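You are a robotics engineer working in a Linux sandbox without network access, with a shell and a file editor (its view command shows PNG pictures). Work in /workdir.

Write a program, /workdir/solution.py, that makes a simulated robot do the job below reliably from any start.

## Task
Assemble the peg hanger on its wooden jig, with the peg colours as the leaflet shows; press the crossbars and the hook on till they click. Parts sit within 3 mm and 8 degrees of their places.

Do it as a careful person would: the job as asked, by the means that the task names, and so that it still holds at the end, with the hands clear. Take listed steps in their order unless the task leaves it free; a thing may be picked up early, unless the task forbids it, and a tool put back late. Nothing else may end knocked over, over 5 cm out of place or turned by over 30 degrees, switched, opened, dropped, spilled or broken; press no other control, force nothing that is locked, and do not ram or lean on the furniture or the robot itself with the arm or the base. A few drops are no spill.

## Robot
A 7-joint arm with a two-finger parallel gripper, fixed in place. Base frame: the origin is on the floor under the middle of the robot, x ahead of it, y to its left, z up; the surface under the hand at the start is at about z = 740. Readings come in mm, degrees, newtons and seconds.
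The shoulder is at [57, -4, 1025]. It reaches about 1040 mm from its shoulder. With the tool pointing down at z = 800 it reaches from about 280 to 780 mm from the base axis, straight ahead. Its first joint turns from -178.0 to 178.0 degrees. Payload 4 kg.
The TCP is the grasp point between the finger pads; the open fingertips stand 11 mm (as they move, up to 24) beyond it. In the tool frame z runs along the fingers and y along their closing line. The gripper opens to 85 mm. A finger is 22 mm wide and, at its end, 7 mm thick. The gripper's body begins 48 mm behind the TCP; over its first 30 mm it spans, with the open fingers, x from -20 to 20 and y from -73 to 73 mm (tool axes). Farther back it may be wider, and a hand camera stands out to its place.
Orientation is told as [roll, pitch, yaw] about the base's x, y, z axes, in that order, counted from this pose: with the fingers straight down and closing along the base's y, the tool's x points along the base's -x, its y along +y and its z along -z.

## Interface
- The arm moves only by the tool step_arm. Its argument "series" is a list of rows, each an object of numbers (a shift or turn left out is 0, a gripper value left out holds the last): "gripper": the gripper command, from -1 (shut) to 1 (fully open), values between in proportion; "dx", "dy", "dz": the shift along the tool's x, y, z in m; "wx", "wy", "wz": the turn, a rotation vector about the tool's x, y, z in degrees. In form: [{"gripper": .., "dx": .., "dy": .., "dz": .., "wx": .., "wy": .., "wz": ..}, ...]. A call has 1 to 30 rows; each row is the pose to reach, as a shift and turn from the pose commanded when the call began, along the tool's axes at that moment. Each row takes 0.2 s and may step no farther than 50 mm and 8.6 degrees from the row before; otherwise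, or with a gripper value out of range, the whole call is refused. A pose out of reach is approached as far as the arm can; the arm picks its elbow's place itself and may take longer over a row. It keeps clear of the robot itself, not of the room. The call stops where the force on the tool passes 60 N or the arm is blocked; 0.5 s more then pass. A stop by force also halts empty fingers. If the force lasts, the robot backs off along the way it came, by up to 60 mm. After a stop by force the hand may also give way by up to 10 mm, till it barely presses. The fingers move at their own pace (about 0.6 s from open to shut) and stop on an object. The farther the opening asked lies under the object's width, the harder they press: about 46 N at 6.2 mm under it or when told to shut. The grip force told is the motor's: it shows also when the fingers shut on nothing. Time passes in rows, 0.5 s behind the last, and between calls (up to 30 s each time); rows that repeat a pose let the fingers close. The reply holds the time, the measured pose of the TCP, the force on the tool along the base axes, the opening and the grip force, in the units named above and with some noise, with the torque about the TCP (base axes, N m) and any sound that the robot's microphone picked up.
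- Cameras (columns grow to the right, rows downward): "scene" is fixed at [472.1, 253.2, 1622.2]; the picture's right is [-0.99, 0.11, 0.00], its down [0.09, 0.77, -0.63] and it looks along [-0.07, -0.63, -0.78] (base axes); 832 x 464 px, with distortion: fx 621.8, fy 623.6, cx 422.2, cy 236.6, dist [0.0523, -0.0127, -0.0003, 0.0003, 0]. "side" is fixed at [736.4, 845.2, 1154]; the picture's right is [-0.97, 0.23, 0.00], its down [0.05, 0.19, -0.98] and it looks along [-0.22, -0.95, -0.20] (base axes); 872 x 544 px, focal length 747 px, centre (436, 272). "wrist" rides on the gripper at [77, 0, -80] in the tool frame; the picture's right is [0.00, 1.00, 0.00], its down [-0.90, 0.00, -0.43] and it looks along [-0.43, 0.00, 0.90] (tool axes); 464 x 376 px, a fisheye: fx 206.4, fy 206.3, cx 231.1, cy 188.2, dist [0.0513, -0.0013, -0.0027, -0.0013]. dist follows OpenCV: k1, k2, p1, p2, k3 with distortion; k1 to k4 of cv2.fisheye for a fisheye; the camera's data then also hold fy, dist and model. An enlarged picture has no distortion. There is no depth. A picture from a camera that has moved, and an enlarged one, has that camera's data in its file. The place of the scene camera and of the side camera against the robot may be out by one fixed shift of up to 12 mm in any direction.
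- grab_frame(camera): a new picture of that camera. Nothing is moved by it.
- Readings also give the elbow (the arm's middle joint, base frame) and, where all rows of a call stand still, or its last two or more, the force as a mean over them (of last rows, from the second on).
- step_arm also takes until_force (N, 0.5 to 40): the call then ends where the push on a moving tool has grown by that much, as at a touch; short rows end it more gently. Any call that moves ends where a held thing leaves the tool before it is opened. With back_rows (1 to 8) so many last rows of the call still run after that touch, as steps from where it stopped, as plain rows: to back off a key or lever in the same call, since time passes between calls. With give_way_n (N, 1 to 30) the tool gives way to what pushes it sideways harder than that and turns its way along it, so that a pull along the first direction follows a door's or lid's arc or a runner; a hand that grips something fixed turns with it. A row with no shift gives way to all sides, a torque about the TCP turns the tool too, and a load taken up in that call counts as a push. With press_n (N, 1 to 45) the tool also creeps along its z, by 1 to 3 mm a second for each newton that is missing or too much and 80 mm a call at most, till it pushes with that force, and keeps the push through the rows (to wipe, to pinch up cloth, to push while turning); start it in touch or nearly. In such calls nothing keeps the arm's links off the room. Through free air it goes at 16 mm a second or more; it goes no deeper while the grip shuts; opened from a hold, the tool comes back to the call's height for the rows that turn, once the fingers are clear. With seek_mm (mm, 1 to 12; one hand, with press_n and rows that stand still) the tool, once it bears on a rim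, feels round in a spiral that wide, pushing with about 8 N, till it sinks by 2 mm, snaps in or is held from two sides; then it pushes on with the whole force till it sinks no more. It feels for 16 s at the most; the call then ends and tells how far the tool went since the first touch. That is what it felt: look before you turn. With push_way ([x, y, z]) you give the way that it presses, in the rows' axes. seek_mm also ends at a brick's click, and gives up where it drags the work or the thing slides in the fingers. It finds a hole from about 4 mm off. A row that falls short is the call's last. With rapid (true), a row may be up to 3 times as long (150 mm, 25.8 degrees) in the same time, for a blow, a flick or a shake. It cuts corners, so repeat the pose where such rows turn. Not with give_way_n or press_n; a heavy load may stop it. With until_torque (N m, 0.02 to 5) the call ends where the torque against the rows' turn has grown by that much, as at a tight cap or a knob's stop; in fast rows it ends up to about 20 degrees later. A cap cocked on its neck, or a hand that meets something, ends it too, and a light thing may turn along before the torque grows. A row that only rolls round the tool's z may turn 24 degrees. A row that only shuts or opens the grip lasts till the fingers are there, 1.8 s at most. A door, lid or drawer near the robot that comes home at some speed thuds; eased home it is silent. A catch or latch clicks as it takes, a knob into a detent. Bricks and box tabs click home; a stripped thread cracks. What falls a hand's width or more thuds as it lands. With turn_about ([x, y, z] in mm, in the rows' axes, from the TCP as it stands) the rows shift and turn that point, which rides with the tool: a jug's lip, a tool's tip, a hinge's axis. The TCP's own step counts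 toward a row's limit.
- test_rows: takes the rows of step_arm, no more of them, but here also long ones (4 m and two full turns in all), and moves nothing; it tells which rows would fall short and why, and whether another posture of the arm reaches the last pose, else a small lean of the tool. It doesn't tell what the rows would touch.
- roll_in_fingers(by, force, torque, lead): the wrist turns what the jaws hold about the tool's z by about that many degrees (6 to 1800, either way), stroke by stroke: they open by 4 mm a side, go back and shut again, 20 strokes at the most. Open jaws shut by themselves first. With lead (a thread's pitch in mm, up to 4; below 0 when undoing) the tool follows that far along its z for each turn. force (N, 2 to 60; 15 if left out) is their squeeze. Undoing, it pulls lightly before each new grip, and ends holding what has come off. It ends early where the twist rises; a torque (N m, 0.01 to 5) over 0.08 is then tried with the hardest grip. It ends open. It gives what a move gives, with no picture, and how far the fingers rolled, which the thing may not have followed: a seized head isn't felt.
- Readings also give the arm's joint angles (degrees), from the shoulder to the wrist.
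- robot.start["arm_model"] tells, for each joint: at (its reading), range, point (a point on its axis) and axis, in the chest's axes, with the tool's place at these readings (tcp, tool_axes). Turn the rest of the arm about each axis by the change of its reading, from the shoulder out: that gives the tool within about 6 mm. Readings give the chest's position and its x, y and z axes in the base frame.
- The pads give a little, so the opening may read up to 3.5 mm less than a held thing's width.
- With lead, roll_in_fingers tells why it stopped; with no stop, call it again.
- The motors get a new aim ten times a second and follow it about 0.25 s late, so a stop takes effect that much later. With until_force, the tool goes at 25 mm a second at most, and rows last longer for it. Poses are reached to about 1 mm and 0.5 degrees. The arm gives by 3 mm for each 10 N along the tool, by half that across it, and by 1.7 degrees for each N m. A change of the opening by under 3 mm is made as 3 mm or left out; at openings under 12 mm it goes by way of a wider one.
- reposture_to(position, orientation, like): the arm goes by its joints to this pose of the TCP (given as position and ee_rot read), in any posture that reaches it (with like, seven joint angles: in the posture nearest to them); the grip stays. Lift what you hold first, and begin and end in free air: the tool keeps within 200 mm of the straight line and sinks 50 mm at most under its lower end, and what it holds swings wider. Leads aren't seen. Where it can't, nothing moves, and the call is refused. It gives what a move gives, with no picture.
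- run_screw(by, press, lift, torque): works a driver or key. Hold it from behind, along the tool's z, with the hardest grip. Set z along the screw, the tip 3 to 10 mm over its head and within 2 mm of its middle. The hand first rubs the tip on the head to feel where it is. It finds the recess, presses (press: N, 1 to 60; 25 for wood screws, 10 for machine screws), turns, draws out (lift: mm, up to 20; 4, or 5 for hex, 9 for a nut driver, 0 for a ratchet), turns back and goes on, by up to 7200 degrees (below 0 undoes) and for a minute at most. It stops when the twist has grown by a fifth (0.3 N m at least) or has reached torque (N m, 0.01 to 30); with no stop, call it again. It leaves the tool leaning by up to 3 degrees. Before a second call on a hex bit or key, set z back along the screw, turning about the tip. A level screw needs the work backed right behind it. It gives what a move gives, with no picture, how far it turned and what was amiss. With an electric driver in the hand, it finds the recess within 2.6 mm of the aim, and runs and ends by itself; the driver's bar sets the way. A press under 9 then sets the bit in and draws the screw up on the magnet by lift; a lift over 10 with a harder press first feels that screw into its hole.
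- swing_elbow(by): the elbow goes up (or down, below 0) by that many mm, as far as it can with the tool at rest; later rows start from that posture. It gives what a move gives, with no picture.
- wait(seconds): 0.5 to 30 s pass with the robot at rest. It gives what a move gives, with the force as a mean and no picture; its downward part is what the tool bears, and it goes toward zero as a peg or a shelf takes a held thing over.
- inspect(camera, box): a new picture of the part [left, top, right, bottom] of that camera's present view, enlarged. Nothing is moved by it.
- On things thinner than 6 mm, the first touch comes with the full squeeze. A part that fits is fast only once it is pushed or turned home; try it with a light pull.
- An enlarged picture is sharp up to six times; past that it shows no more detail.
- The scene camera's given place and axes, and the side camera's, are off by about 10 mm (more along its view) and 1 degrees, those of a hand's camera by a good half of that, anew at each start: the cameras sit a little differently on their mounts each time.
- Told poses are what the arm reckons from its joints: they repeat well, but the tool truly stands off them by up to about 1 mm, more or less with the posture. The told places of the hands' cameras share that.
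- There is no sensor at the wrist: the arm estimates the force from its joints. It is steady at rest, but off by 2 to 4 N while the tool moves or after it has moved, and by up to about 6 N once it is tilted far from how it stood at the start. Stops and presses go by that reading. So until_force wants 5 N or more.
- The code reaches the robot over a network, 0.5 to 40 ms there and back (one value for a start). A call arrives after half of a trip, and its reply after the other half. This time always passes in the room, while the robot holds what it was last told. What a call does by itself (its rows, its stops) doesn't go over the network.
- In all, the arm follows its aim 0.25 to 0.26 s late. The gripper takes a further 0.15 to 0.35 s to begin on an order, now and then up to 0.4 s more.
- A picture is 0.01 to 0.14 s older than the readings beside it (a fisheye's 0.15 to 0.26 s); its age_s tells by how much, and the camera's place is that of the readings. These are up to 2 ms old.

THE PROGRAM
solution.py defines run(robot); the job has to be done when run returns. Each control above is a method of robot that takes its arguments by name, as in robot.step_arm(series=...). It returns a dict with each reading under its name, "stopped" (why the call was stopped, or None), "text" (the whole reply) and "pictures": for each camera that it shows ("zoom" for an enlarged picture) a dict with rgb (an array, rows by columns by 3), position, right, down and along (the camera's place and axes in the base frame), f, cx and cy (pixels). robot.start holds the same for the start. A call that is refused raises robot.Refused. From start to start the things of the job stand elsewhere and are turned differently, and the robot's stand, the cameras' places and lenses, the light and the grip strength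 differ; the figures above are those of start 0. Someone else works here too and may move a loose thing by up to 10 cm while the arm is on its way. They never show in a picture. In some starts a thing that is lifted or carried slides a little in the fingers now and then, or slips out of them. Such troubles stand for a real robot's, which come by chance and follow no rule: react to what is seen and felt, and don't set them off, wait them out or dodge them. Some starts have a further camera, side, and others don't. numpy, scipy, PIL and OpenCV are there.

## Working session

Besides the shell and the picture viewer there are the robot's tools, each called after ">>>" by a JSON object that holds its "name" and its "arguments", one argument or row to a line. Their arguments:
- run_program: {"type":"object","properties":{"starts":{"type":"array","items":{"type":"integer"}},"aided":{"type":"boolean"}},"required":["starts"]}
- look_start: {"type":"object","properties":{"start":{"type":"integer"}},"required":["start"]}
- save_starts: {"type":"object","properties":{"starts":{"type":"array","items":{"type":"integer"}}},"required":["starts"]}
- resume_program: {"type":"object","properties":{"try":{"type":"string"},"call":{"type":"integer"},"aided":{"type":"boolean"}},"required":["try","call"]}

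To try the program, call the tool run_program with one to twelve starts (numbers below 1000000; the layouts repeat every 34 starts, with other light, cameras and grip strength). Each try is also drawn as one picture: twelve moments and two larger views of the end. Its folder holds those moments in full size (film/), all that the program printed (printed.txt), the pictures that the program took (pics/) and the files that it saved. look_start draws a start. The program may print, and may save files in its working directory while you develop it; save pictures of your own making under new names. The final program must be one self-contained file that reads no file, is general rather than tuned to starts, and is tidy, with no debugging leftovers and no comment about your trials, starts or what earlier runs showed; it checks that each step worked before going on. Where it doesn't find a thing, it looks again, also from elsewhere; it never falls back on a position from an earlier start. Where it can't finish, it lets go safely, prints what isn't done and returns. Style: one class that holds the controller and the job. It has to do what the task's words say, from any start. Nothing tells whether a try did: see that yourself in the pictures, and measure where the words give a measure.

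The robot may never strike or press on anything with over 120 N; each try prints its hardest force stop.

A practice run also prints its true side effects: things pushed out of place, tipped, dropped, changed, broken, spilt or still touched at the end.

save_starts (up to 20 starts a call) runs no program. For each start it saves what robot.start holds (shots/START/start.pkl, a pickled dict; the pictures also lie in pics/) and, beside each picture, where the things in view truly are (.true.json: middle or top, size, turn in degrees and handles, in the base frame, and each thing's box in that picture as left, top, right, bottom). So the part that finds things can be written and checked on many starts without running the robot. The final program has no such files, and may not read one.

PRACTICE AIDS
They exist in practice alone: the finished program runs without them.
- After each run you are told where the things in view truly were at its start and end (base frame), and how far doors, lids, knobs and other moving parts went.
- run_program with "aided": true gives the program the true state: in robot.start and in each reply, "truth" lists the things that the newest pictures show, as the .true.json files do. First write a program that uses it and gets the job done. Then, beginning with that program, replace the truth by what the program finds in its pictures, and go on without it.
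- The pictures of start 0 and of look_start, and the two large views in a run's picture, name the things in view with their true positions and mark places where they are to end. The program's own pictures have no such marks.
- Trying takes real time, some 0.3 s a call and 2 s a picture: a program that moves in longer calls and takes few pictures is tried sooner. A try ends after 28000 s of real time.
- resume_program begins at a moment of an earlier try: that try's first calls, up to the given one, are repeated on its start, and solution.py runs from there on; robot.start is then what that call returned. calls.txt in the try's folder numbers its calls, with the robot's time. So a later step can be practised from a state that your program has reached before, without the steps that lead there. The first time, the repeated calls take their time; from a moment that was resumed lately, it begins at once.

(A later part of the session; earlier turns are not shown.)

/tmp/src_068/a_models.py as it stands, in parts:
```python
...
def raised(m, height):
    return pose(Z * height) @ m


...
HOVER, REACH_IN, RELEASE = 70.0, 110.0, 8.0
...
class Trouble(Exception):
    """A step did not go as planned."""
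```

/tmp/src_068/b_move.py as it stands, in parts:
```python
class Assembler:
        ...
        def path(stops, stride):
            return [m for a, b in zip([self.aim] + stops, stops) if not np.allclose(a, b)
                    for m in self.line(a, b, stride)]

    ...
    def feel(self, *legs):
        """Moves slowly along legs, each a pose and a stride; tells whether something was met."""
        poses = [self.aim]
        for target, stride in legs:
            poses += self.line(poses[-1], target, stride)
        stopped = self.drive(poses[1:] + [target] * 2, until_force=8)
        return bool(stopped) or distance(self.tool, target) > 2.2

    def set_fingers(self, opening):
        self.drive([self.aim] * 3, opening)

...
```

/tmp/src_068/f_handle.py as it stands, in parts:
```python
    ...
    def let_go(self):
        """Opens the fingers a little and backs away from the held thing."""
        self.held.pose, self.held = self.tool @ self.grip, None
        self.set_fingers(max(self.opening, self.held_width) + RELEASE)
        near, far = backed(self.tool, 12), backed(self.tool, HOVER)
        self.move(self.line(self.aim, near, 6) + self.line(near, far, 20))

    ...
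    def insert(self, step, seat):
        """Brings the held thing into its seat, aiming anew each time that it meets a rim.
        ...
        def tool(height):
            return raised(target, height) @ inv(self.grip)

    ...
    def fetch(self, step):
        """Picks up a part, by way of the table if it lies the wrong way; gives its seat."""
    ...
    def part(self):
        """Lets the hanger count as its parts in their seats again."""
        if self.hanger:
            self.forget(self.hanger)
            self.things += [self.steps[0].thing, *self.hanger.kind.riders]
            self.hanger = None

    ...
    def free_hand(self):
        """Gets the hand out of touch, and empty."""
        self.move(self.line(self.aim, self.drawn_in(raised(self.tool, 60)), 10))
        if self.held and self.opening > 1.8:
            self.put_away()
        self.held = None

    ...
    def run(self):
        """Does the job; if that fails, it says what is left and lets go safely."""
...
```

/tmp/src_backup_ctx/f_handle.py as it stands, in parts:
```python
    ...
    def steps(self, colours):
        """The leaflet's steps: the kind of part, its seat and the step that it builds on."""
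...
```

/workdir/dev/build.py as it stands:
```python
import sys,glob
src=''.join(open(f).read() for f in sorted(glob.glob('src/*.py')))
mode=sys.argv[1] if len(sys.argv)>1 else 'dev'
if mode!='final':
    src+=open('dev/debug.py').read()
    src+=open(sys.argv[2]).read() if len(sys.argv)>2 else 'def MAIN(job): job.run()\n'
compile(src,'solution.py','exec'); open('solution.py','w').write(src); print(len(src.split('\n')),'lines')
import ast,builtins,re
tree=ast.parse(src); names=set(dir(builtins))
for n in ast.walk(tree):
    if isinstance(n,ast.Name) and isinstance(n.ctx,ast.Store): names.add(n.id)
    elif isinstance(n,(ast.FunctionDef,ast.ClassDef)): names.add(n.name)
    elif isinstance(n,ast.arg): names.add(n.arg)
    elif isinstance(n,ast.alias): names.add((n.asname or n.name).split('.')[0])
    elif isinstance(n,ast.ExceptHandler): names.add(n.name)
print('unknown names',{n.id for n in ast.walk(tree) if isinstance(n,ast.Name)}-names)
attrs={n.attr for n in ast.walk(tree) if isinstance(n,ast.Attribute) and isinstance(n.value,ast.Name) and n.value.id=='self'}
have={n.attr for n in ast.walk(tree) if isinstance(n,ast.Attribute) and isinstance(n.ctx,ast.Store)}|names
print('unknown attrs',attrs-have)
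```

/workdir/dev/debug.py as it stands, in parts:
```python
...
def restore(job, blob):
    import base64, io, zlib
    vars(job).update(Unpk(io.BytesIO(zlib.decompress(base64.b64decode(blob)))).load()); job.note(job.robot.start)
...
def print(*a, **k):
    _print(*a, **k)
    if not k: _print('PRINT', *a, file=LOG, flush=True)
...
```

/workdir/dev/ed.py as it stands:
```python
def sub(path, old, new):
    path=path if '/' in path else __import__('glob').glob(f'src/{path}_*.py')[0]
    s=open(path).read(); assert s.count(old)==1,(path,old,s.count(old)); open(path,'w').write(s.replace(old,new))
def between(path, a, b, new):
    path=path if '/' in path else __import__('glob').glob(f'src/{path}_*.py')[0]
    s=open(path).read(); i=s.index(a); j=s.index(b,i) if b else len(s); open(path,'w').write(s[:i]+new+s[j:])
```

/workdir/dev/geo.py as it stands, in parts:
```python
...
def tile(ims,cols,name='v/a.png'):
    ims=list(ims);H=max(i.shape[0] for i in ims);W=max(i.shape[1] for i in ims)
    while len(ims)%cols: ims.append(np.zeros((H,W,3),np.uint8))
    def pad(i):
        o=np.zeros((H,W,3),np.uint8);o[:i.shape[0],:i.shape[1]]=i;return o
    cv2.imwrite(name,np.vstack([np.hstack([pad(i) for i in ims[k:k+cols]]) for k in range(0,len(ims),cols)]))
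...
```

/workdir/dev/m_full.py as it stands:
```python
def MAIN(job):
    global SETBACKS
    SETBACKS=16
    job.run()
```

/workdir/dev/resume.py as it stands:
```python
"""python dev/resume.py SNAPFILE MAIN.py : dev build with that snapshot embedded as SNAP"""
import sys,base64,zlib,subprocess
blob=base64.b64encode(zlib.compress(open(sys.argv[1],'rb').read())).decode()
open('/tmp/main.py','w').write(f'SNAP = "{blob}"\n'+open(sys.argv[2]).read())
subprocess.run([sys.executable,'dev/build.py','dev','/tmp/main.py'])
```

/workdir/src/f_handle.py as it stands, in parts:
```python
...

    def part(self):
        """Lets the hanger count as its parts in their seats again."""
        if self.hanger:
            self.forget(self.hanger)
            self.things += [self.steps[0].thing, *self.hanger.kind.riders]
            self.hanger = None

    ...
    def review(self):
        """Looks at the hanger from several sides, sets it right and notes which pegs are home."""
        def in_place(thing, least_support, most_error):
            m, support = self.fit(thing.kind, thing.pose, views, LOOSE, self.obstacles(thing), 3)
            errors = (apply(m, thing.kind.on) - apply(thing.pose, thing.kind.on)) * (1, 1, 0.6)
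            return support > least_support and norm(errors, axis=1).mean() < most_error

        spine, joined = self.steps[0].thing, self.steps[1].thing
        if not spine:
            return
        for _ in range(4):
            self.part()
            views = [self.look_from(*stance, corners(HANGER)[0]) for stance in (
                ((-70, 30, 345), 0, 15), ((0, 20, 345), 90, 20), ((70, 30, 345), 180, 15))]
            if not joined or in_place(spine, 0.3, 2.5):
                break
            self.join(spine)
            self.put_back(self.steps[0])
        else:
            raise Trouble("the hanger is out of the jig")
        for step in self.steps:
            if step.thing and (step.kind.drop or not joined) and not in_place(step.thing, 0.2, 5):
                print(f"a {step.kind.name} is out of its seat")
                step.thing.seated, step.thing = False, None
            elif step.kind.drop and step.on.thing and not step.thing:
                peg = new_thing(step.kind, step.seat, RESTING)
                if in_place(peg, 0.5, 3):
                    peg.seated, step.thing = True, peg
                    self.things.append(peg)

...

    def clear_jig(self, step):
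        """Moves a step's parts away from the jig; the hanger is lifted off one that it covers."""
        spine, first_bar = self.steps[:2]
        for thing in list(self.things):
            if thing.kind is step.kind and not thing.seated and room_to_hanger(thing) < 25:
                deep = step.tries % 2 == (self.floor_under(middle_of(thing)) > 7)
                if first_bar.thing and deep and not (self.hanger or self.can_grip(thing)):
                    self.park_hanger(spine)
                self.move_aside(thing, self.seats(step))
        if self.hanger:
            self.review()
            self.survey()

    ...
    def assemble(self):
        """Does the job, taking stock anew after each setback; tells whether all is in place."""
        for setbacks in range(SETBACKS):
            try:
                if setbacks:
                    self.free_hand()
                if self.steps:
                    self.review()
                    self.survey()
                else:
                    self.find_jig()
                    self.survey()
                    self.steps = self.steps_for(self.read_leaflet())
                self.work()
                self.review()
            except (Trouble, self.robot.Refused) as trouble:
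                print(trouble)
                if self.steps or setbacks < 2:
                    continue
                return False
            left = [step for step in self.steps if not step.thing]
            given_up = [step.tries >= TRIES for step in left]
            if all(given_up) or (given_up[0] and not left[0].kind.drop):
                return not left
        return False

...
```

```bash
cd /workdir && cat > /tmp/e.py <<'E'
exec(open('dev/ed.py').read())
sub('f','    def part(self):','    def unjoin(self):')
sub('f','            self.part()','            self.unjoin()')
sub('f','''        try:
            self.free_hand()
        except (Trouble, self.robot.Refused) as trouble:
            print(trouble)
            self.set_fingers(self.opening + RELEASE)''','''        for release in (self.free_hand, self.lower_and_let_go):
            try:
                release()
            except (Trouble, self.robot.Refused) as trouble:
                print(trouble)''')
sub('f','''    def clear_jig(self, step):''','''    def lower_and_let_go(self):
        """Lowers what is still held straight down till it rests on something."""
        if self.held:
            self.feel((raised(self.tool, -self.tool[2, 3]), 5))
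            self.let_go()

    def clear_jig(self, step):''')
E
python /tmp/e.py; awk 'length>100' src/*.py; ls runs/068_start450 | grep snap | tr '\n' ' '
cat > /tmp/m_t.py <<'E'
def MAIN(job):
    restore(job,SNAP)
    def assemble():
        job.fetch(job.steps[1]); return False
    def put_away(): raise Trouble('test: no way')
    job.assemble, job.put_away = assemble, put_away
    job.run(); print(job.held, job.opening, job.tool[:3,3])
E
grep -m3 "PICK" runs/068_start450/log.txt | cut -c1-80
```

```text
snap112.pkl snap135.pkl snap153.pkl snap172.pkl snap193.pkl snap214.pkl snap234.pkl snap253.pkl snap275.pkl snap297.pkl snap316.pkl snap335.pkl snap357.pkl snap369.pkl snap39.pkl snap399.pkl snap55.pkl snap73.pkl snap94.pkl #39 PICK spine [319.7 40.3 0][-0 -0 86.9] site [0 0 5] w 16 side 1 tilt 0 0 0 co
#55 PICK crossbar [152.7 33.9 0][0 0 -98.8] site [0 0 4] w 19 side -1 tilt 0 0 0
#73 PICK crossbar [221.8 65.2 0][0 -0 81.9] site [0 0 4] w 19 side 1 tilt 0 0 0 
```

```bash
cd /workdir && python dev/resume.py runs/068_start450/snap55.pkl /tmp/m_t.py
```

```text
1964 lines
unknown names set()
unknown attrs set()
```

>>> {"name": "resume_program", "arguments": {
  "try": "068_start450",
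  "call": 55
}}

```text
start 450: the program ran to its end; ended at 122 s after 11 calls; force stops 0; side effects: none; picture: runs/069_start450/film.png
truly, at the start (base frame, mm): hanger spine middle [699.0, -71.0, 754.0], turned -48.0 degrees; red peg middle [308.0, -449.0, 779.0], turned -135.0 degrees; red peg middle [308.0, -392.0, 779.0], turned -135.0 degrees; red peg middle [280.0, -534.0, 779.0], turned -135.0 degrees; red peg middle [279.0, -477.0, 779.0], turned -135.0 degrees; yellow peg middle [223.0, -477.0, 779.0], turned -135.0 degrees; yellow peg middle [364.0, -449.0, 779.0], turned -135.0 degrees; yellow peg middle [279.0, -421.0, 779.0], turned -135.0 degrees; yellow peg middle [308.0, -505.0, 779.0], turned -135.0 degrees; blue peg middle [336.0, -477.0, 779.0], turned -135.0 degrees; blue peg middle [251.0, -449.0, 779.0], turned -135.0 degrees; blue peg middle [336.0, -421.0, 779.0], turned -135.0 degrees; blue peg middle [251.0, -505.0, 779.0], turned -135.0 degrees; white crossbar middle [586.0, -193.0, 744.0], turned -144.0 degrees; white crossbar middle [613.0, -122.0, 744.0], turned -143.0 degrees; white crossbar middle [684.0, -123.0, 744.0], turned -133.0 degrees
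truly, at the end (base frame, mm): hanger spine middle [503.0, -325.0, 824.0], turned -135.0 degrees; red peg middle [308.0, -449.0, 779.0], turned -135.0 degrees; red peg middle [308.0, -392.0, 779.0], turned -135.0 degrees; red peg middle [280.0, -534.0, 779.0], turned -135.0 degrees; red peg middle [279.0, -477.0, 779.0], turned -135.0 degrees; yellow peg middle [223.0, -477.0, 779.0], turned -135.0 degrees; yellow peg middle [364.0, -449.0, 779.0], turned -135.0 degrees; yellow peg middle [279.0, -421.0, 779.0], turned -135.0 degrees; yellow peg middle [308.0, -505.0, 779.0], turned -135.0 degrees; blue peg middle [336.0, -477.0, 779.0], turned -135.0 degrees; blue peg middle [251.0, -449.0, 779.0], turned -135.0 degrees; blue peg middle [336.0, -421.0, 779.0], turned -135.0 degrees; blue peg middle [251.0, -505.0, 779.0], turned -135.0 degrees; white crossbar middle [586.0, -193.0, 744.0], turned -144.0 degrees; white crossbar middle [613.0, -122.0, 744.0], turned -143.0 degrees; white crossbar middle [684.0, -123.0, 744.0], turned -133.0 degrees
Not done: crossbar, crossbar, crossbar, red peg, red peg, red peg, red peg, yellow peg, yellow peg, yellow peg, yellow peg, blue peg, blue peg, blue peg, blue peg, hook
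test: no way
None 27.4 [153.1 33.3 95.9]
calls 10 cpu 1 clock 122.0
```

```bash
cd /workdir && python dev/build.py final && cp solution.py /tmp/final_070.py && grep -nE "open\(|pickle|truth|SNAP|Dev|LOG" solution.py
```

```text
1859 lines
unknown names set()
unknown attrs set()
```

>>> {"name": "run_program", "arguments": {
  "starts": [461,462,463,464,465,466,467,468,469,470,471,472]
}}

```text
start 461: the program ran to its end; ended at 846 s after 455 calls; force stops 0; side effects: none; picture: runs/070_start461/film.png
truly, at the start (base frame, mm): hanger spine middle [744.0, -119.0, 754.0], turned 171.0 degrees; red peg middle [308.0, -520.0, 779.0], turned -135.0 degrees; red peg middle [308.0, -463.0, 779.0], turned -135.0 degrees; red peg middle [280.0, -604.0, 779.0], turned -135.0 degrees; red peg middle [280.0, -548.0, 779.0], turned -135.0 degrees; yellow peg middle [223.0, -548.0, 779.0], turned -135.0 degrees; yellow peg middle [364.0, -520.0, 779.0], turned -135.0 degrees; yellow peg middle [280.0, -491.0, 779.0], turned -135.0 degrees; yellow peg middle [308.0, -576.0, 779.0], turned -135.0 degrees; blue peg middle [336.0, -548.0, 779.0], turned -135.0 degrees; blue peg middle [251.0, -520.0, 779.0], turned -135.0 degrees; blue peg middle [336.0, -491.0, 779.0], turned -135.0 degrees; blue peg middle [251.0, -576.0, 779.0], turned -135.0 degrees; white crossbar middle [633.0, -283.0, 744.0], turned -134.0 degrees; white crossbar middle [661.0, -237.0, 744.0], turned -135.0 degrees; white crossbar middle [545.0, -174.0, 744.0], turned -57.0 degrees
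truly, at the end (base frame, mm): hanger spine middle [502.0, -396.0, 824.0], turned 45.0 degrees; red peg middle [579.0, -366.0, 805.0], turned -135.0 degrees; red peg middle [603.0, -391.0, 805.0], turned -135.0 degrees; red peg middle [507.0, -296.0, 805.0], turned -135.0 degrees; red peg middle [532.0, -320.0, 805.0], turned -135.0 degrees; yellow peg middle [454.0, -348.0, 805.0], turned -135.0 degrees; yellow peg middle [550.0, -445.0, 805.0], turned -135.0 degrees; yellow peg middle [526.0, -420.0, 805.0], turned -135.0 degrees; yellow peg middle [479.0, -373.0, 805.0], turned -135.0 degrees; blue peg middle [473.0, -473.0, 805.0], turned -135.0 degrees; blue peg middle [426.0, -426.0, 805.0], turned -135.0 degrees; blue peg middle [497.0, -498.0, 805.0], turned -135.0 degrees; blue peg middle [401.0, -401.0, 805.0], turned -135.0 degrees; white crossbar middle [449.0, -449.0, 824.0], turned -135.0 degrees; white crossbar middle [502.0, -396.0, 824.0], turned -135.0 degrees; white crossbar middle [555.0, -343.0, 824.0], turned -135.0 degrees
the arm was stopped on its way (stopped in row 2: the held thing left the tool; the commanded pose is now the measured one)
The hanger is assembled.

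start 462: the program ran to its end; ended at 787 s after 443 calls; force stops 0; side effects: none; picture: runs/070_start462/film.png
truly, at the start (base frame, mm): hanger spine middle [747.0, -153.0, 754.0], turned -45.0 degrees; red peg middle [308.0, -520.0, 779.0], turned -135.0 degrees; red peg middle [308.0, -463.0, 779.0], turned -135.0 degrees; red peg middle [280.0, -604.0, 779.0], turned -135.0 degrees; red peg middle [280.0, -548.0, 779.0], turned -135.0 degrees; yellow peg middle [223.0, -548.0, 779.0], turned -135.0 degrees; yellow peg middle [364.0, -520.0, 779.0], turned -135.0 degrees; yellow peg middle [280.0, -491.0, 779.0], turned -135.0 degrees; yellow peg middle [308.0, -576.0, 779.0], turned -135.0 degrees; blue peg middle [336.0, -548.0, 779.0], turned -135.0 degrees; blue peg middle [251.0, -520.0, 779.0], turned -135.0 degrees; blue peg middle [336.0, -491.0, 779.0], turned -135.0 degrees; blue peg middle [251.0, -576.0, 779.0], turned -135.0 degrees; white crossbar middle [520.0, -261.0, 744.0], turned 131.0 degrees; white crossbar middle [659.0, -234.0, 744.0], turned -137.0 degrees; white crossbar middle [681.0, -170.0, 744.0], turned -138.0 degrees
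truly, at the end (base frame, mm): hanger spine middle [502.0, -396.0, 824.0], turned -135.0 degrees; red peg middle [579.0, -367.0, 805.0], turned -134.0 degrees; red peg middle [603.0, -391.0, 805.0], turned -136.0 degrees; red peg middle [507.0, -295.0, 805.0], turned -135.0 degrees; red peg middle [532.0, -320.0, 805.0], turned -135.0 degrees; yellow peg middle [454.0, -348.0, 805.0], turned -136.0 degrees; yellow peg middle [550.0, -444.0, 805.0], turned -136.0 degrees; yellow peg middle [526.0, -420.0, 805.0], turned -135.0 degrees; yellow peg middle [478.0, -373.0, 805.0], turned -134.0 degrees; blue peg middle [473.0, -473.0, 805.0], turned -135.0 degrees; blue peg middle [426.0, -426.0, 805.0], turned -135.0 degrees; blue peg middle [497.0, -497.0, 805.0], turned -135.0 degrees; blue peg middle [402.0, -401.0, 805.0], turned -135.0 degrees; white crossbar middle [555.0, -343.0, 824.0], turned -135.0 degrees; white crossbar middle [502.0, -396.0, 824.0], turned -135.0 degrees; white crossbar middle [449.0, -449.0, 824.0], turned -135.0 degrees
The hanger is assembled.

start 463: the program ran to its end; ended at 315 s after 152 calls; force stops 0; side effects: ph bar1 on the floor; picture: runs/070_start463/film.png
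truly, at the start (base frame, mm): hanger spine middle [824.0, -255.0, 754.0], turned -54.0 degrees; red peg middle [343.0, -555.0, 779.0], turned -135.0 degrees; red peg middle [343.0, -498.0, 779.0], turned -135.0 degrees; red peg middle [315.0, -640.0, 779.0], turned -135.0 degrees; red peg middle [315.0, -583.0, 779.0], turned -135.0 degrees; yellow peg middle [258.0, -583.0, 779.0], turned -135.0 degrees; yellow peg middle [400.0, -555.0, 779.0], turned -135.0 degrees; yellow peg middle [315.0, -527.0, 779.0], turned -135.0 degrees; yellow peg middle [343.0, -612.0, 779.0], turned -135.0 degrees; blue peg middle [371.0, -583.0, 779.0], turned -135.0 degrees; blue peg middle [287.0, -555.0, 779.0], turned -135.0 degrees; blue peg middle [371.0, -527.0, 779.0], turned -135.0 degrees; blue peg middle [287.0, -612.0, 779.0], turned -135.0 degrees; white crossbar middle [590.0, -290.0, 744.0], turned -128.0 degrees; white crossbar middle [657.0, -273.0, 744.0], turned -126.0 degrees; white crossbar middle [712.0, -231.0, 744.0], turned -137.0 degrees
truly, at the end (base frame, mm): 
the arm was stopped on its way (stopped in row 4: the held thing left the tool; the commanded pose is now the measured one)
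the spine is not where it should be
no room for the hand
no room for the hand
no room for the hand
no room for the hand
no room for the hand
no room for the hand
the arm was stopped on its way (out of reach)
the arm was stopped on its way (out of reach)
the arm was stopped on its way (out of reach)
the arm was stopped on its way (out of reach)
the arm was stopped on its way (out of reach)
the arm was stopped on its way (out of reach)
the arm was stopped on its way (out of reach)
the arm was stopped on its way (out of reach)
the arm was stopped on its way (out of reach)
the arm was stopped on its way (out of reach)
the arm was stopped on its way (out of reach)
the arm was stopped on its way (out of reach)
the arm was stopped on its way (out of reach)
the arm was stopped on its way (out of reach)
the arm was stopped on its way (out of reach)
the arm was stopped on its way (out of reach)
the arm was stopped on its way (out of reach)
the arm was stopped on its way (out of reach)
the arm was stopped on its way (out of reach)
the arm was stopped on its way (out of reach)
the arm was stopped on its way (out of reach)
the arm was stopped on its way (out of reach)
Not done: crossbar, crossbar, crossbar, red peg, red peg, red peg, red peg, yellow peg, yellow peg, yellow peg, yellow peg, blue peg, blue peg, blue peg, blue peg, hook
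the arm was stopped on its way (out of reach)

start 464: the program ran to its end; ended at 858 s after 490 calls; force stops 0; side effects: none; picture: runs/070_start464/film.png
truly, at the start (base frame, mm): hanger spine middle [634.0, -282.0, 754.0], turned -48.0 degrees; red peg middle [202.0, -626.0, 779.0], turned -135.0 degrees; red peg middle [202.0, -569.0, 779.0], turned -135.0 degrees; red peg middle [174.0, -711.0, 779.0], turned -135.0 degrees; red peg middle [174.0, -654.0, 779.0], turned -135.0 degrees; yellow peg middle [117.0, -654.0, 779.0], turned -135.0 degrees; yellow peg middle [258.0, -626.0, 779.0], turned -135.0 degrees; yellow peg middle [173.0, -597.0, 779.0], turned -135.0 degrees; yellow peg middle [202.0, -682.0, 779.0], turned -135.0 degrees; blue peg middle [230.0, -654.0, 779.0], turned -135.0 degrees; blue peg middle [145.0, -626.0, 779.0], turned -135.0 degrees; blue peg middle [230.0, -597.0, 779.0], turned -135.0 degrees; blue peg middle [145.0, -682.0, 779.0], turned -135.0 degrees; white crossbar middle [478.0, -316.0, 744.0], turned -135.0 degrees; white crossbar middle [540.0, -322.0, 744.0], turned -135.0 degrees; white crossbar middle [576.0, -290.0, 744.0], turned -140.0 degrees
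truly, at the end (base frame, mm): hanger spine middle [396.0, -503.0, 824.0], turned -135.0 degrees; red peg middle [472.0, -473.0, 805.0], turned -134.0 degrees; red peg middle [498.0, -497.0, 805.0], turned -135.0 degrees; red peg middle [401.0, -402.0, 805.0], turned -134.0 degrees; red peg middle [426.0, -426.0, 805.0], turned -135.0 degrees; yellow peg middle [373.0, -480.0, 805.0], turned -135.0 degrees; yellow peg middle [444.0, -551.0, 805.0], turned -135.0 degrees; yellow peg middle [420.0, -526.0, 805.0], turned -136.0 degrees; yellow peg middle [348.0, -454.0, 805.0], turned -135.0 degrees; blue peg middle [367.0, -579.0, 805.0], turned -134.0 degrees; blue peg middle [319.0, -532.0, 805.0], turned -134.0 degrees; blue peg middle [392.0, -603.0, 805.0], turned 47.0 degrees; blue peg middle [295.0, -508.0, 805.0], turned -135.0 degrees; white crossbar middle [396.0, -503.0, 824.0], turned -135.0 degrees; white crossbar middle [449.0, -450.0, 824.0], turned -135.0 degrees; white crossbar middle [343.0, -556.0, 824.0], turned -134.0 degrees
the arm does not reach its aim
the arm was stopped on its way (stopped in row 3: the held thing left the tool; the commanded pose is now the measured one)
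The hanger is assembled.

start 465: the program ran to its end; ended at 846 s after 438 calls; force stops 1, the hardest at 60 N; side effects: none; picture: runs/070_start465/film.png
truly, at the start (base frame, mm): hanger spine middle [617.0, -198.0, 754.0], turned -43.0 degrees; red peg middle [166.0, -520.0, 779.0], turned -135.0 degrees; red peg middle [166.0, -463.0, 779.0], turned -135.0 degrees; red peg middle [138.0, -605.0, 779.0], turned -135.0 degrees; red peg middle [138.0, -548.0, 779.0], turned -135.0 degrees; yellow peg middle [82.0, -548.0, 779.0], turned -135.0 degrees; yellow peg middle [223.0, -520.0, 779.0], turned -135.0 degrees; yellow peg middle [138.0, -491.0, 779.0], turned -135.0 degrees; yellow peg middle [166.0, -576.0, 779.0], turned -135.0 degrees; blue peg middle [195.0, -548.0, 779.0], turned -135.0 degrees; blue peg middle [110.0, -520.0, 779.0], turned -135.0 degrees; blue peg middle [195.0, -491.0, 779.0], turned -135.0 degrees; blue peg middle [110.0, -576.0, 779.0], turned -135.0 degrees; white crossbar middle [505.0, -261.0, 744.0], turned 46.0 degrees; white crossbar middle [690.0, -212.0, 744.0], turned 43.0 degrees; white crossbar middle [548.0, -219.0, 744.0], turned -118.0 degrees
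truly, at the end (base frame, mm): hanger spine middle [361.0, -397.0, 824.0], turned -135.0 degrees; red peg middle [437.0, -367.0, 805.0], turned -136.0 degrees; red peg middle [462.0, -392.0, 805.0], turned -135.0 degrees; red peg middle [366.0, -296.0, 805.0], turned -135.0 degrees; red peg middle [391.0, -320.0, 805.0], turned -135.0 degrees; yellow peg middle [313.0, -349.0, 805.0], turned -135.0 degrees; yellow peg middle [409.0, -444.0, 805.0], turned -134.0 degrees; yellow peg middle [384.0, -420.0, 805.0], turned -136.0 degrees; yellow peg middle [337.0, -374.0, 805.0], turned -135.0 degrees; blue peg middle [331.0, -473.0, 805.0], turned -135.0 degrees; blue peg middle [284.0, -426.0, 805.0], turned -136.0 degrees; blue peg middle [356.0, -497.0, 805.0], turned -135.0 degrees; blue peg middle [260.0, -401.0, 805.0], turned -134.0 degrees; white crossbar middle [308.0, -450.0, 824.0], turned 45.0 degrees; white crossbar middle [361.0, -397.0, 824.0], turned 45.0 degrees; white crossbar middle [414.0, -343.0, 824.0], turned -135.0 degrees
The hanger is assembled.

start 466: the program ran to its end; ended at 746 s after 417 calls; force stops 0; side effects: none; picture: runs/070_start466/film.png
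truly, at the start (base frame, mm): hanger spine middle [816.0, -181.0, 754.0], turned 166.0 degrees; red peg middle [343.0, -555.0, 779.0], turned -135.0 degrees; red peg middle [343.0, -498.0, 779.0], turned -135.0 degrees; red peg middle [315.0, -640.0, 779.0], turned -135.0 degrees; red peg middle [315.0, -583.0, 779.0], turned -135.0 degrees; yellow peg middle [258.0, -583.0, 779.0], turned -135.0 degrees; yellow peg middle [400.0, -555.0, 779.0], turned -135.0 degrees; yellow peg middle [315.0, -527.0, 779.0], turned -135.0 degrees; yellow peg middle [343.0, -612.0, 779.0], turned -135.0 degrees; blue peg middle [371.0, -583.0, 779.0], turned -135.0 degrees; blue peg middle [287.0, -555.0, 779.0], turned -135.0 degrees; blue peg middle [371.0, -527.0, 779.0], turned -135.0 degrees; blue peg middle [287.0, -612.0, 779.0], turned -135.0 degrees; white crossbar middle [620.0, -315.0, 744.0], turned -132.0 degrees; white crossbar middle [659.0, -275.0, 744.0], turned -137.0 degrees; white crossbar middle [688.0, -242.0, 744.0], turned -139.0 degrees
truly, at the end (base frame, mm): hanger spine middle [538.0, -431.0, 824.0], turned 45.0 degrees; red peg middle [614.0, -402.0, 805.0], turned -135.0 degrees; red peg middle [639.0, -426.0, 805.0], turned -135.0 degrees; red peg middle [543.0, -330.0, 805.0], turned -135.0 degrees; red peg middle [568.0, -356.0, 805.0], turned -135.0 degrees; yellow peg middle [489.0, -384.0, 805.0], turned -135.0 degrees; yellow peg middle [586.0, -479.0, 805.0], turned -134.0 degrees; yellow peg middle [562.0, -455.0, 805.0], turned -134.0 degrees; yellow peg middle [514.0, -409.0, 805.0], turned -134.0 degrees; blue peg middle [509.0, -508.0, 805.0], turned -135.0 degrees; blue peg middle [461.0, -461.0, 805.0], turned -134.0 degrees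; blue peg middle [533.0, -532.0, 805.0], turned -135.0 degrees; blue peg middle [436.0, -437.0, 805.0], turned -135.0 degrees; white crossbar middle [591.0, -378.0, 824.0], turned -135.0 degrees; white crossbar middle [485.0, -485.0, 824.0], turned -135.0 degrees; white crossbar middle [538.0, -431.0, 824.0], turned -134.0 degrees
The hanger is assembled.

start 467: the program ran to its end; ended at 784 s after 443 calls; force stops 0; side effects: none; picture: runs/070_start467/film.png
truly, at the start (base frame, mm): hanger spine middle [732.0, -220.0, 754.0], turned -40.0 degrees; red peg middle [237.0, -520.0, 779.0], turned -135.0 degrees; red peg middle [237.0, -463.0, 779.0], turned -135.0 degrees; red peg middle [209.0, -604.0, 779.0], turned -135.0 degrees; red peg middle [209.0, -548.0, 779.0], turned -135.0 degrees; yellow peg middle [152.0, -548.0, 779.0], turned -135.0 degrees; yellow peg middle [294.0, -520.0, 779.0], turned -135.0 degrees; yellow peg middle [209.0, -491.0, 779.0], turned -135.0 degrees; yellow peg middle [237.0, -576.0, 779.0], turned -135.0 degrees; blue peg middle [265.0, -548.0, 779.0], turned -135.0 degrees; blue peg middle [181.0, -520.0, 779.0], turned -135.0 degrees; blue peg middle [265.0, -491.0, 779.0], turned -135.0 degrees; blue peg middle [181.0, -576.0, 779.0], turned -135.0 degrees; white crossbar middle [537.0, -261.0, 744.0], turned -131.0 degrees; white crossbar middle [306.0, -358.0, 744.0], turned 149.0 degrees; white crossbar middle [614.0, -211.0, 744.0], turned 47.0 degrees
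truly, at the end (base frame, mm): hanger spine middle [432.0, -396.0, 824.0], turned -135.0 degrees; red peg middle [508.0, -367.0, 805.0], turned -135.0 degrees; red peg middle [533.0, -392.0, 805.0], turned -135.0 degrees; red peg middle [437.0, -295.0, 805.0], turned -135.0 degrees; red peg middle [462.0, -320.0, 805.0], turned -135.0 degrees; yellow peg middle [384.0, -349.0, 805.0], turned -135.0 degrees; yellow peg middle [480.0, -445.0, 805.0], turned -136.0 degrees; yellow peg middle [455.0, -420.0, 805.0], turned -134.0 degrees; yellow peg middle [408.0, -373.0, 805.0], turned -134.0 degrees; blue peg middle [402.0, -473.0, 805.0], turned -135.0 degrees; blue peg middle [356.0, -426.0, 805.0], turned -135.0 degrees; blue peg middle [427.0, -498.0, 805.0], turned -135.0 degrees; blue peg middle [331.0, -402.0, 805.0], turned -136.0 degrees; white crossbar middle [379.0, -449.0, 824.0], turned -135.0 degrees; white crossbar middle [485.0, -343.0, 824.0], turned -135.0 degrees; white crossbar middle [432.0, -396.0, 824.0], turned 45.0 degrees
the arm was stopped on its way (stopped in row 3: the held thing left the tool; the commanded pose is now the measured one)
The hanger is assembled.

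start 468: the program ran to its end; ended at 841 s after 462 calls; force stops 0; side effects: none; picture: runs/070_start468/film.png
truly, at the start (base frame, mm): hanger spine middle [677.0, -101.0, 754.0], turned 131.0 degrees; red peg middle [237.0, -449.0, 779.0], turned -135.0 degrees; red peg middle [237.0, -392.0, 779.0], turned -135.0 degrees; red peg middle [209.0, -534.0, 779.0], turned -135.0 degrees; red peg middle [209.0, -477.0, 779.0], turned -135.0 degrees; yellow peg middle [152.0, -477.0, 779.0], turned -135.0 degrees; yellow peg middle [294.0, -449.0, 779.0], turned -135.0 degrees; yellow peg middle [209.0, -421.0, 779.0], turned -135.0 degrees; yellow peg middle [237.0, -505.0, 779.0], turned -135.0 degrees; blue peg middle [265.0, -477.0, 779.0], turned -135.0 degrees; blue peg middle [180.0, -449.0, 779.0], turned -135.0 degrees; blue peg middle [265.0, -421.0, 779.0], turned -135.0 degrees; blue peg middle [181.0, -506.0, 779.0], turned -135.0 degrees; white crossbar middle [533.0, -195.0, 744.0], turned -130.0 degrees; white crossbar middle [374.0, -190.0, 744.0], turned 137.0 degrees; white crossbar middle [598.0, -94.0, 744.0], turned -139.0 degrees
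truly, at the end (base frame, mm): hanger spine middle [431.0, -325.0, 824.0], turned 45.0 degrees; red peg middle [533.0, -320.0, 805.0], turned -135.0 degrees; red peg middle [436.0, -224.0, 805.0], turned -135.0 degrees; red peg middle [461.0, -249.0, 805.0], turned -135.0 degrees; red peg middle [508.0, -296.0, 805.0], turned -135.0 degrees; yellow peg middle [409.0, -302.0, 805.0], turned -135.0 degrees; yellow peg middle [479.0, -374.0, 805.0], turned -135.0 degrees; yellow peg middle [383.0, -277.0, 805.0], turned -135.0 degrees; yellow peg middle [455.0, -349.0, 805.0], turned -135.0 degrees; blue peg middle [402.0, -402.0, 805.0], turned -135.0 degrees; blue peg middle [355.0, -355.0, 805.0], turned -134.0 degrees; blue peg middle [426.0, -427.0, 805.0], turned -135.0 degrees; blue peg middle [330.0, -331.0, 805.0], turned -135.0 degrees; white crossbar middle [431.0, -325.0, 824.0], turned -135.0 degrees; white crossbar middle [378.0, -378.0, 824.0], turned 45.0 degrees; white crossbar middle [485.0, -272.0, 824.0], turned -135.0 degrees
the fingers have missed the crossbar
The hanger is assembled.

start 469: the program ran to its end; ended at 931 s after 496 calls; force stops 0; side effects: none; picture: runs/070_start469/film.png
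truly, at the start (base frame, mm): hanger spine middle [854.0, -280.0, 754.0], turned -39.0 degrees; red peg middle [343.0, -555.0, 779.0], turned -135.0 degrees; red peg middle [343.0, -498.0, 779.0], turned -135.0 degrees; red peg middle [315.0, -640.0, 779.0], turned -135.0 degrees; red peg middle [315.0, -583.0, 779.0], turned -135.0 degrees; yellow peg middle [258.0, -583.0, 779.0], turned -135.0 degrees; yellow peg middle [400.0, -555.0, 779.0], turned -135.0 degrees; yellow peg middle [315.0, -527.0, 779.0], turned -135.0 degrees; yellow peg middle [343.0, -612.0, 779.0], turned -135.0 degrees; blue peg middle [371.0, -583.0, 779.0], turned -135.0 degrees; blue peg middle [287.0, -555.0, 779.0], turned -135.0 degrees; blue peg middle [371.0, -527.0, 779.0], turned -135.0 degrees; blue peg middle [287.0, -612.0, 779.0], turned -135.0 degrees; white crossbar middle [614.0, -268.0, 744.0], turned 52.0 degrees; white crossbar middle [660.0, -249.0, 744.0], turned -135.0 degrees; white crossbar middle [750.0, -257.0, 744.0], turned -140.0 degrees
truly, at the end (base frame, mm): hanger spine middle [537.0, -432.0, 824.0], turned -135.0 degrees; red peg middle [614.0, -402.0, 805.0], turned -135.0 degrees; red peg middle [639.0, -427.0, 805.0], turned -135.0 degrees; red peg middle [542.0, -331.0, 805.0], turned -135.0 degrees; red peg middle [567.0, -355.0, 805.0], turned -135.0 degrees; yellow peg middle [489.0, -384.0, 805.0], turned -135.0 degrees; yellow peg middle [585.0, -480.0, 805.0], turned -134.0 degrees; yellow peg middle [561.0, -455.0, 805.0], turned -135.0 degrees; yellow peg middle [514.0, -409.0, 805.0], turned -135.0 degrees; blue peg middle [508.0, -508.0, 805.0], turned -135.0 degrees; blue peg middle [461.0, -461.0, 805.0], turned -135.0 degrees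; blue peg middle [532.0, -533.0, 805.0], turned -134.0 degrees; blue peg middle [437.0, -436.0, 805.0], turned -135.0 degrees; white crossbar middle [590.0, -379.0, 824.0], turned 45.0 degrees; white crossbar middle [537.0, -432.0, 824.0], turned -135.0 degrees; white crossbar middle [484.0, -485.0, 824.0], turned -135.0 degrees
the fingers have missed the hook
no free way for the hand
the spine is not where it should be
The hanger is assembled.

start 470: the program ran to its end; ended at 833 s after 451 calls; force stops 0; side effects: none; picture: runs/070_start470/film.png
truly, at the start (base frame, mm): hanger spine middle [776.0, -345.0, 754.0], turned -40.0 degrees; red peg middle [272.0, -626.0, 779.0], turned -135.0 degrees; red peg middle [272.0, -569.0, 779.0], turned -135.0 degrees; red peg middle [244.0, -711.0, 779.0], turned -135.0 degrees; red peg middle [244.0, -654.0, 779.0], turned -135.0 degrees; yellow peg middle [187.0, -654.0, 779.0], turned -135.0 degrees; yellow peg middle [329.0, -626.0, 779.0], turned -135.0 degrees; yellow peg middle [244.0, -598.0, 779.0], turned -135.0 degrees; yellow peg middle [272.0, -682.0, 779.0], turned -135.0 degrees; blue peg middle [301.0, -654.0, 779.0], turned -135.0 degrees; blue peg middle [216.0, -626.0, 779.0], turned -135.0 degrees; blue peg middle [301.0, -598.0, 779.0], turned -135.0 degrees; blue peg middle [216.0, -682.0, 779.0], turned -135.0 degrees; white crossbar middle [589.0, -382.0, 744.0], turned -149.0 degrees; white crossbar middle [385.0, -422.0, 744.0], turned 128.0 degrees; white crossbar middle [618.0, -276.0, 744.0], turned -133.0 degrees
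truly, at the end (base frame, mm): hanger spine middle [467.0, -503.0, 824.0], turned -135.0 degrees; red peg middle [543.0, -473.0, 805.0], turned -134.0 degrees; red peg middle [568.0, -498.0, 805.0], turned -136.0 degrees; red peg middle [472.0, -402.0, 805.0], turned -137.0 degrees; red peg middle [497.0, -426.0, 805.0], turned -135.0 degrees; yellow peg middle [443.0, -480.0, 805.0], turned -136.0 degrees; yellow peg middle [515.0, -551.0, 805.0], turned -135.0 degrees; yellow peg middle [490.0, -526.0, 805.0], turned -135.0 degrees; yellow peg middle [419.0, -455.0, 805.0], turned -137.0 degrees; blue peg middle [391.0, -532.0, 805.0], turned -135.0 degrees; blue peg middle [437.0, -579.0, 805.0], turned 44.0 degrees; blue peg middle [462.0, -604.0, 805.0], turned -135.0 degrees; blue peg middle [366.0, -507.0, 805.0], turned -135.0 degrees; white crossbar middle [414.0, -556.0, 824.0], turned -135.0 degrees; white crossbar middle [520.0, -450.0, 824.0], turned 45.0 degrees; white crossbar middle [467.0, -503.0, 824.0], turned -135.0 degrees
The hanger is assembled.

start 471: the program ran to its end; ended at 729 s after 425 calls; force stops 0; side effects: none; picture: runs/070_start471/film.png
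truly, at the start (base frame, mm): hanger spine middle [750.0, -187.0, 754.0], turned -52.0 degrees; red peg middle [343.0, -555.0, 779.0], turned -135.0 degrees; red peg middle [343.0, -498.0, 779.0], turned -135.0 degrees; red peg middle [315.0, -640.0, 779.0], turned -135.0 degrees; red peg middle [315.0, -583.0, 779.0], turned -135.0 degrees; yellow peg middle [258.0, -583.0, 779.0], turned -135.0 degrees; yellow peg middle [400.0, -555.0, 779.0], turned -135.0 degrees; yellow peg middle [315.0, -527.0, 779.0], turned -135.0 degrees; yellow peg middle [343.0, -612.0, 779.0], turned -135.0 degrees; blue peg middle [371.0, -583.0, 779.0], turned -135.0 degrees; blue peg middle [287.0, -555.0, 779.0], turned -135.0 degrees; blue peg middle [371.0, -527.0, 779.0], turned -135.0 degrees; blue peg middle [287.0, -612.0, 779.0], turned -135.0 degrees; white crossbar middle [639.0, -274.0, 744.0], turned -135.0 degrees; white crossbar middle [692.0, -251.0, 744.0], turned -133.0 degrees; white crossbar middle [732.0, -237.0, 744.0], turned -135.0 degrees
truly, at the end (base frame, mm): hanger spine middle [538.0, -432.0, 824.0], turned -135.0 degrees; red peg middle [614.0, -402.0, 805.0], turned 45.0 degrees; red peg middle [639.0, -427.0, 805.0], turned -134.0 degrees; red peg middle [542.0, -331.0, 805.0], turned -135.0 degrees; red peg middle [567.0, -356.0, 805.0], turned -135.0 degrees; yellow peg middle [490.0, -384.0, 805.0], turned -135.0 degrees; yellow peg middle [586.0, -480.0, 805.0], turned -135.0 degrees; yellow peg middle [561.0, -455.0, 805.0], turned -133.0 degrees; yellow peg middle [514.0, -408.0, 805.0], turned -135.0 degrees; blue peg middle [508.0, -508.0, 805.0], turned -135.0 degrees; blue peg middle [461.0, -461.0, 805.0], turned -135.0 degrees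; blue peg middle [533.0, -533.0, 805.0], turned -135.0 degrees; blue peg middle [436.0, -437.0, 805.0], turned -135.0 degrees; white crossbar middle [591.0, -379.0, 824.0], turned -135.0 degrees; white crossbar middle [538.0, -432.0, 824.0], turned -135.0 degrees; white crossbar middle [485.0, -485.0, 824.0], turned -135.0 degrees
The hanger is assembled.

start 472: the program ran to its end; ended at 744 s after 426 calls; force stops 0; side effects: none; picture: runs/070_start472/film.png
truly, at the start (base frame, mm): hanger spine middle [598.0, -219.0, 754.0], turned -33.0 degrees; red peg middle [202.0, -626.0, 779.0], turned -135.0 degrees; red peg middle [202.0, -569.0, 779.0], turned -135.0 degrees; red peg middle [174.0, -711.0, 779.0], turned -135.0 degrees; red peg middle [174.0, -654.0, 779.0], turned -135.0 degrees; yellow peg middle [117.0, -654.0, 779.0], turned -135.0 degrees; yellow peg middle [258.0, -626.0, 779.0], turned -135.0 degrees; yellow peg middle [173.0, -597.0, 779.0], turned -135.0 degrees; yellow peg middle [202.0, -682.0, 779.0], turned -135.0 degrees; blue peg middle [230.0, -654.0, 779.0], turned -135.0 degrees; blue peg middle [145.0, -626.0, 779.0], turned -135.0 degrees; blue peg middle [230.0, -597.0, 779.0], turned -135.0 degrees; blue peg middle [145.0, -682.0, 779.0], turned -135.0 degrees; white crossbar middle [545.0, -361.0, 744.0], turned -117.0 degrees; white crossbar middle [430.0, -285.0, 744.0], turned 148.0 degrees; white crossbar middle [591.0, -307.0, 744.0], turned -135.0 degrees
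truly, at the end (base frame, mm): hanger spine middle [396.0, -503.0, 824.0], turned -135.0 degrees; red peg middle [472.0, -473.0, 805.0], turned -135.0 degrees; red peg middle [497.0, -498.0, 805.0], turned -134.0 degrees; red peg middle [401.0, -402.0, 805.0], turned -134.0 degrees; red peg middle [426.0, -426.0, 805.0], turned -135.0 degrees; yellow peg middle [373.0, -480.0, 805.0], turned -135.0 degrees; yellow peg middle [444.0, -551.0, 805.0], turned -135.0 degrees; yellow peg middle [420.0, -526.0, 805.0], turned -135.0 degrees; yellow peg middle [348.0, -455.0, 805.0], turned -136.0 degrees; blue peg middle [320.0, -533.0, 805.0], turned -135.0 degrees; blue peg middle [367.0, -579.0, 805.0], turned -135.0 degrees; blue peg middle [391.0, -604.0, 805.0], turned 45.0 degrees; blue peg middle [295.0, -508.0, 805.0], turned -135.0 degrees; white crossbar middle [343.0, -556.0, 824.0], turned -135.0 degrees; white crossbar middle [449.0, -449.0, 824.0], turned -135.0 degrees; white crossbar middle [396.0, -503.0, 824.0], turned -135.0 degrees
The hanger is assembled.
```

View /workdir/runs/070_start463/film.png

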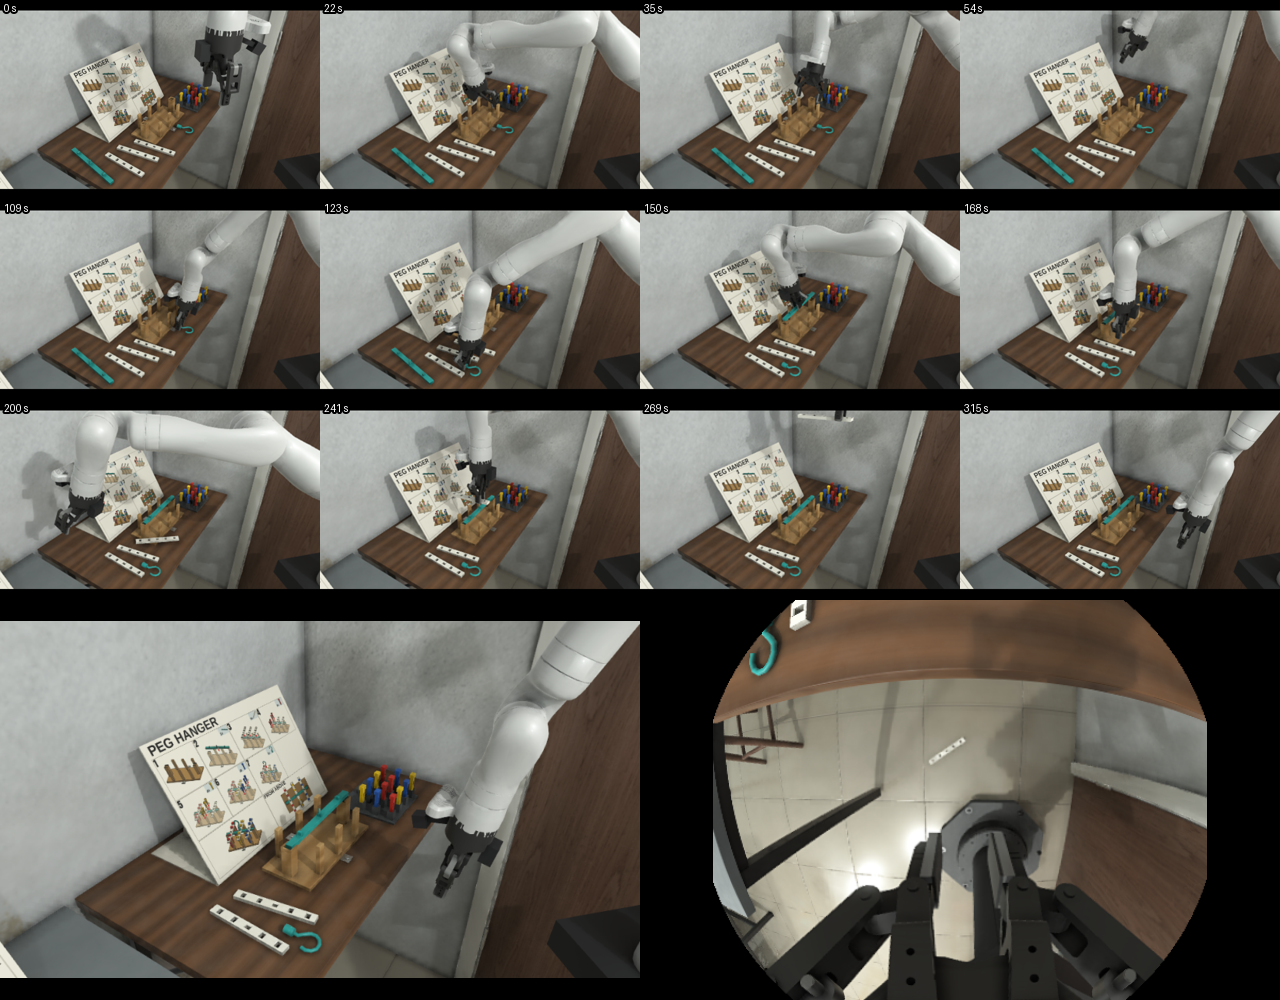

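```bash
cd /workdir && ls runs/070_start463 runs/070_start463/film; ls runs/070_start463/pics | wc -l; sed -n 36,135p runs/070_start463/calls.txt | cut -c1-170; grep -n -i "force" runs/070_start465/calls.txt | head -5 | cut -c1-200
```

```text
runs/070_start463:
calls.txt
film
film.png
pics
printed.txt
solution.py

runs/070_start463/film:
00_0s.png
01_22s.png
02_35s.png
03_54s.png
04_109s.png
05_123s.png
06_150s.png
07_168s.png
08_200s.png
09_241s.png
10_269s.png
11_315s.png
90
36 57.9 s step_arm
37 57.9 s inspect
38 71.1 s step_arm
39 71.2 s inspect
40 103.1 s step_arm
41 103.1 s inspect
42 104.2 s step_arm
43 108.8 s step_arm
44 109.8 s step_arm
45 111.3 s step_arm
46 113.3 s step_arm
47 116.6 s step_arm
48 120.7 s step_arm
49 121.7 s step_arm
50 123.2 s step_arm
51 125.2 s step_arm
52 127.8 s step_arm
53 127.9 s inspect
54 129.0 s step_arm
55 132.9 s step_arm
56 134.6 s step_arm
57 136.5 s step_arm
58 141.9 s step_arm
59 141.9 s inspect
60 142.5 s inspect
61 143.6 s step_arm
62 145.9 s step_arm
63 147.8 s step_arm
64 150.1 s step_arm
65 151.2 s step_arm
66 151.2 s inspect
67 151.7 s inspect
68 152.9 s step_arm
69 155.2 s step_arm
70 157.1 s step_arm
71 158.2 s step_arm
72 158.9 s step_arm
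73 160.4 s step_arm
74 162.3 s step_arm
75 162.3 s inspect
76 167.8 s step_arm
77 167.8 s inspect
78 169.0 s step_arm
79 172.9 s step_arm
80 174.4 s step_arm
81 176.1 s step_arm
82 177.3 s step_arm
83 179.6 s step_arm
84 184.0 s step_arm
85 184.0 s inspect
86 188.5 s step_arm
87 188.5 s inspect
88 193.1 s step_arm
89 193.1 s inspect
90 197.9 s step_arm
91 197.9 s inspect
92 200.0 s step_arm
93 200.0 s inspect
94 202.0 s step_arm
95 202.0 s inspect
96 204.0 s step_arm
97 204.0 s inspect
98 206.4 s step_arm
99 206.4 s inspect
100 208.3 s step_arm
101 208.3 s inspect
102 210.7 s step_arm
103 210.7 s inspect
104 212.4 s step_arm
105 212.4 s inspect
106 214.7 s step_arm
107 214.7 s inspect
108 226.5 s step_arm
109 226.5 s inspect
110 227.6 s step_arm
111 231.8 s step_arm
112 233.3 s step_arm
113 235.2 s step_arm
114 237.9 s step_arm
115 237.9 s inspect
116 238.4 s inspect
117 240.5 s step_arm
118 245.0 s step_arm
119 249.7 s step_arm
120 254.5 s step_arm
121 259.5 s step_arm
122 263.5 s step_arm
123 267.0 s step_arm
124 267.9 s step_arm
125 268.8 s step_arm
126 269.7 s step_arm
127 270.6 s step_arm
128 271.5 s step_arm
129 272.2 s step_arm
130 273.1 s step_arm
131 273.8 s step_arm
132 274.5 s step_arm
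133 275.4 s step_arm
134 276.1 s step_arm
135 277.0 s step_arm
```

```bash
cd /workdir && python dev/build.py dev dev/m_full.py; python - <<'E'
import cv2,glob
fs=sorted(glob.glob('/workdir/runs/070_start463/pics/*.png')); print([f.split('/')[-1] for f in fs[-6:]])
import sys; sys.path.insert(0,'/workdir/dev'); from geo import tile
tile([cv2.imread(f) for f in fs[-3:]])
E
```

```text
1960 lines
unknown names set()
unknown attrs set()
['125_zoom.png', '127_zoom.png', '129_zoom.png', '132_zoom.png', '138_zoom.png', '139_zoom.png']Traceback (most recent call last):
  File "<stdin>", line 4, in <module>
TypeError: tile() missing 1 required positional argument: 'cols'
```

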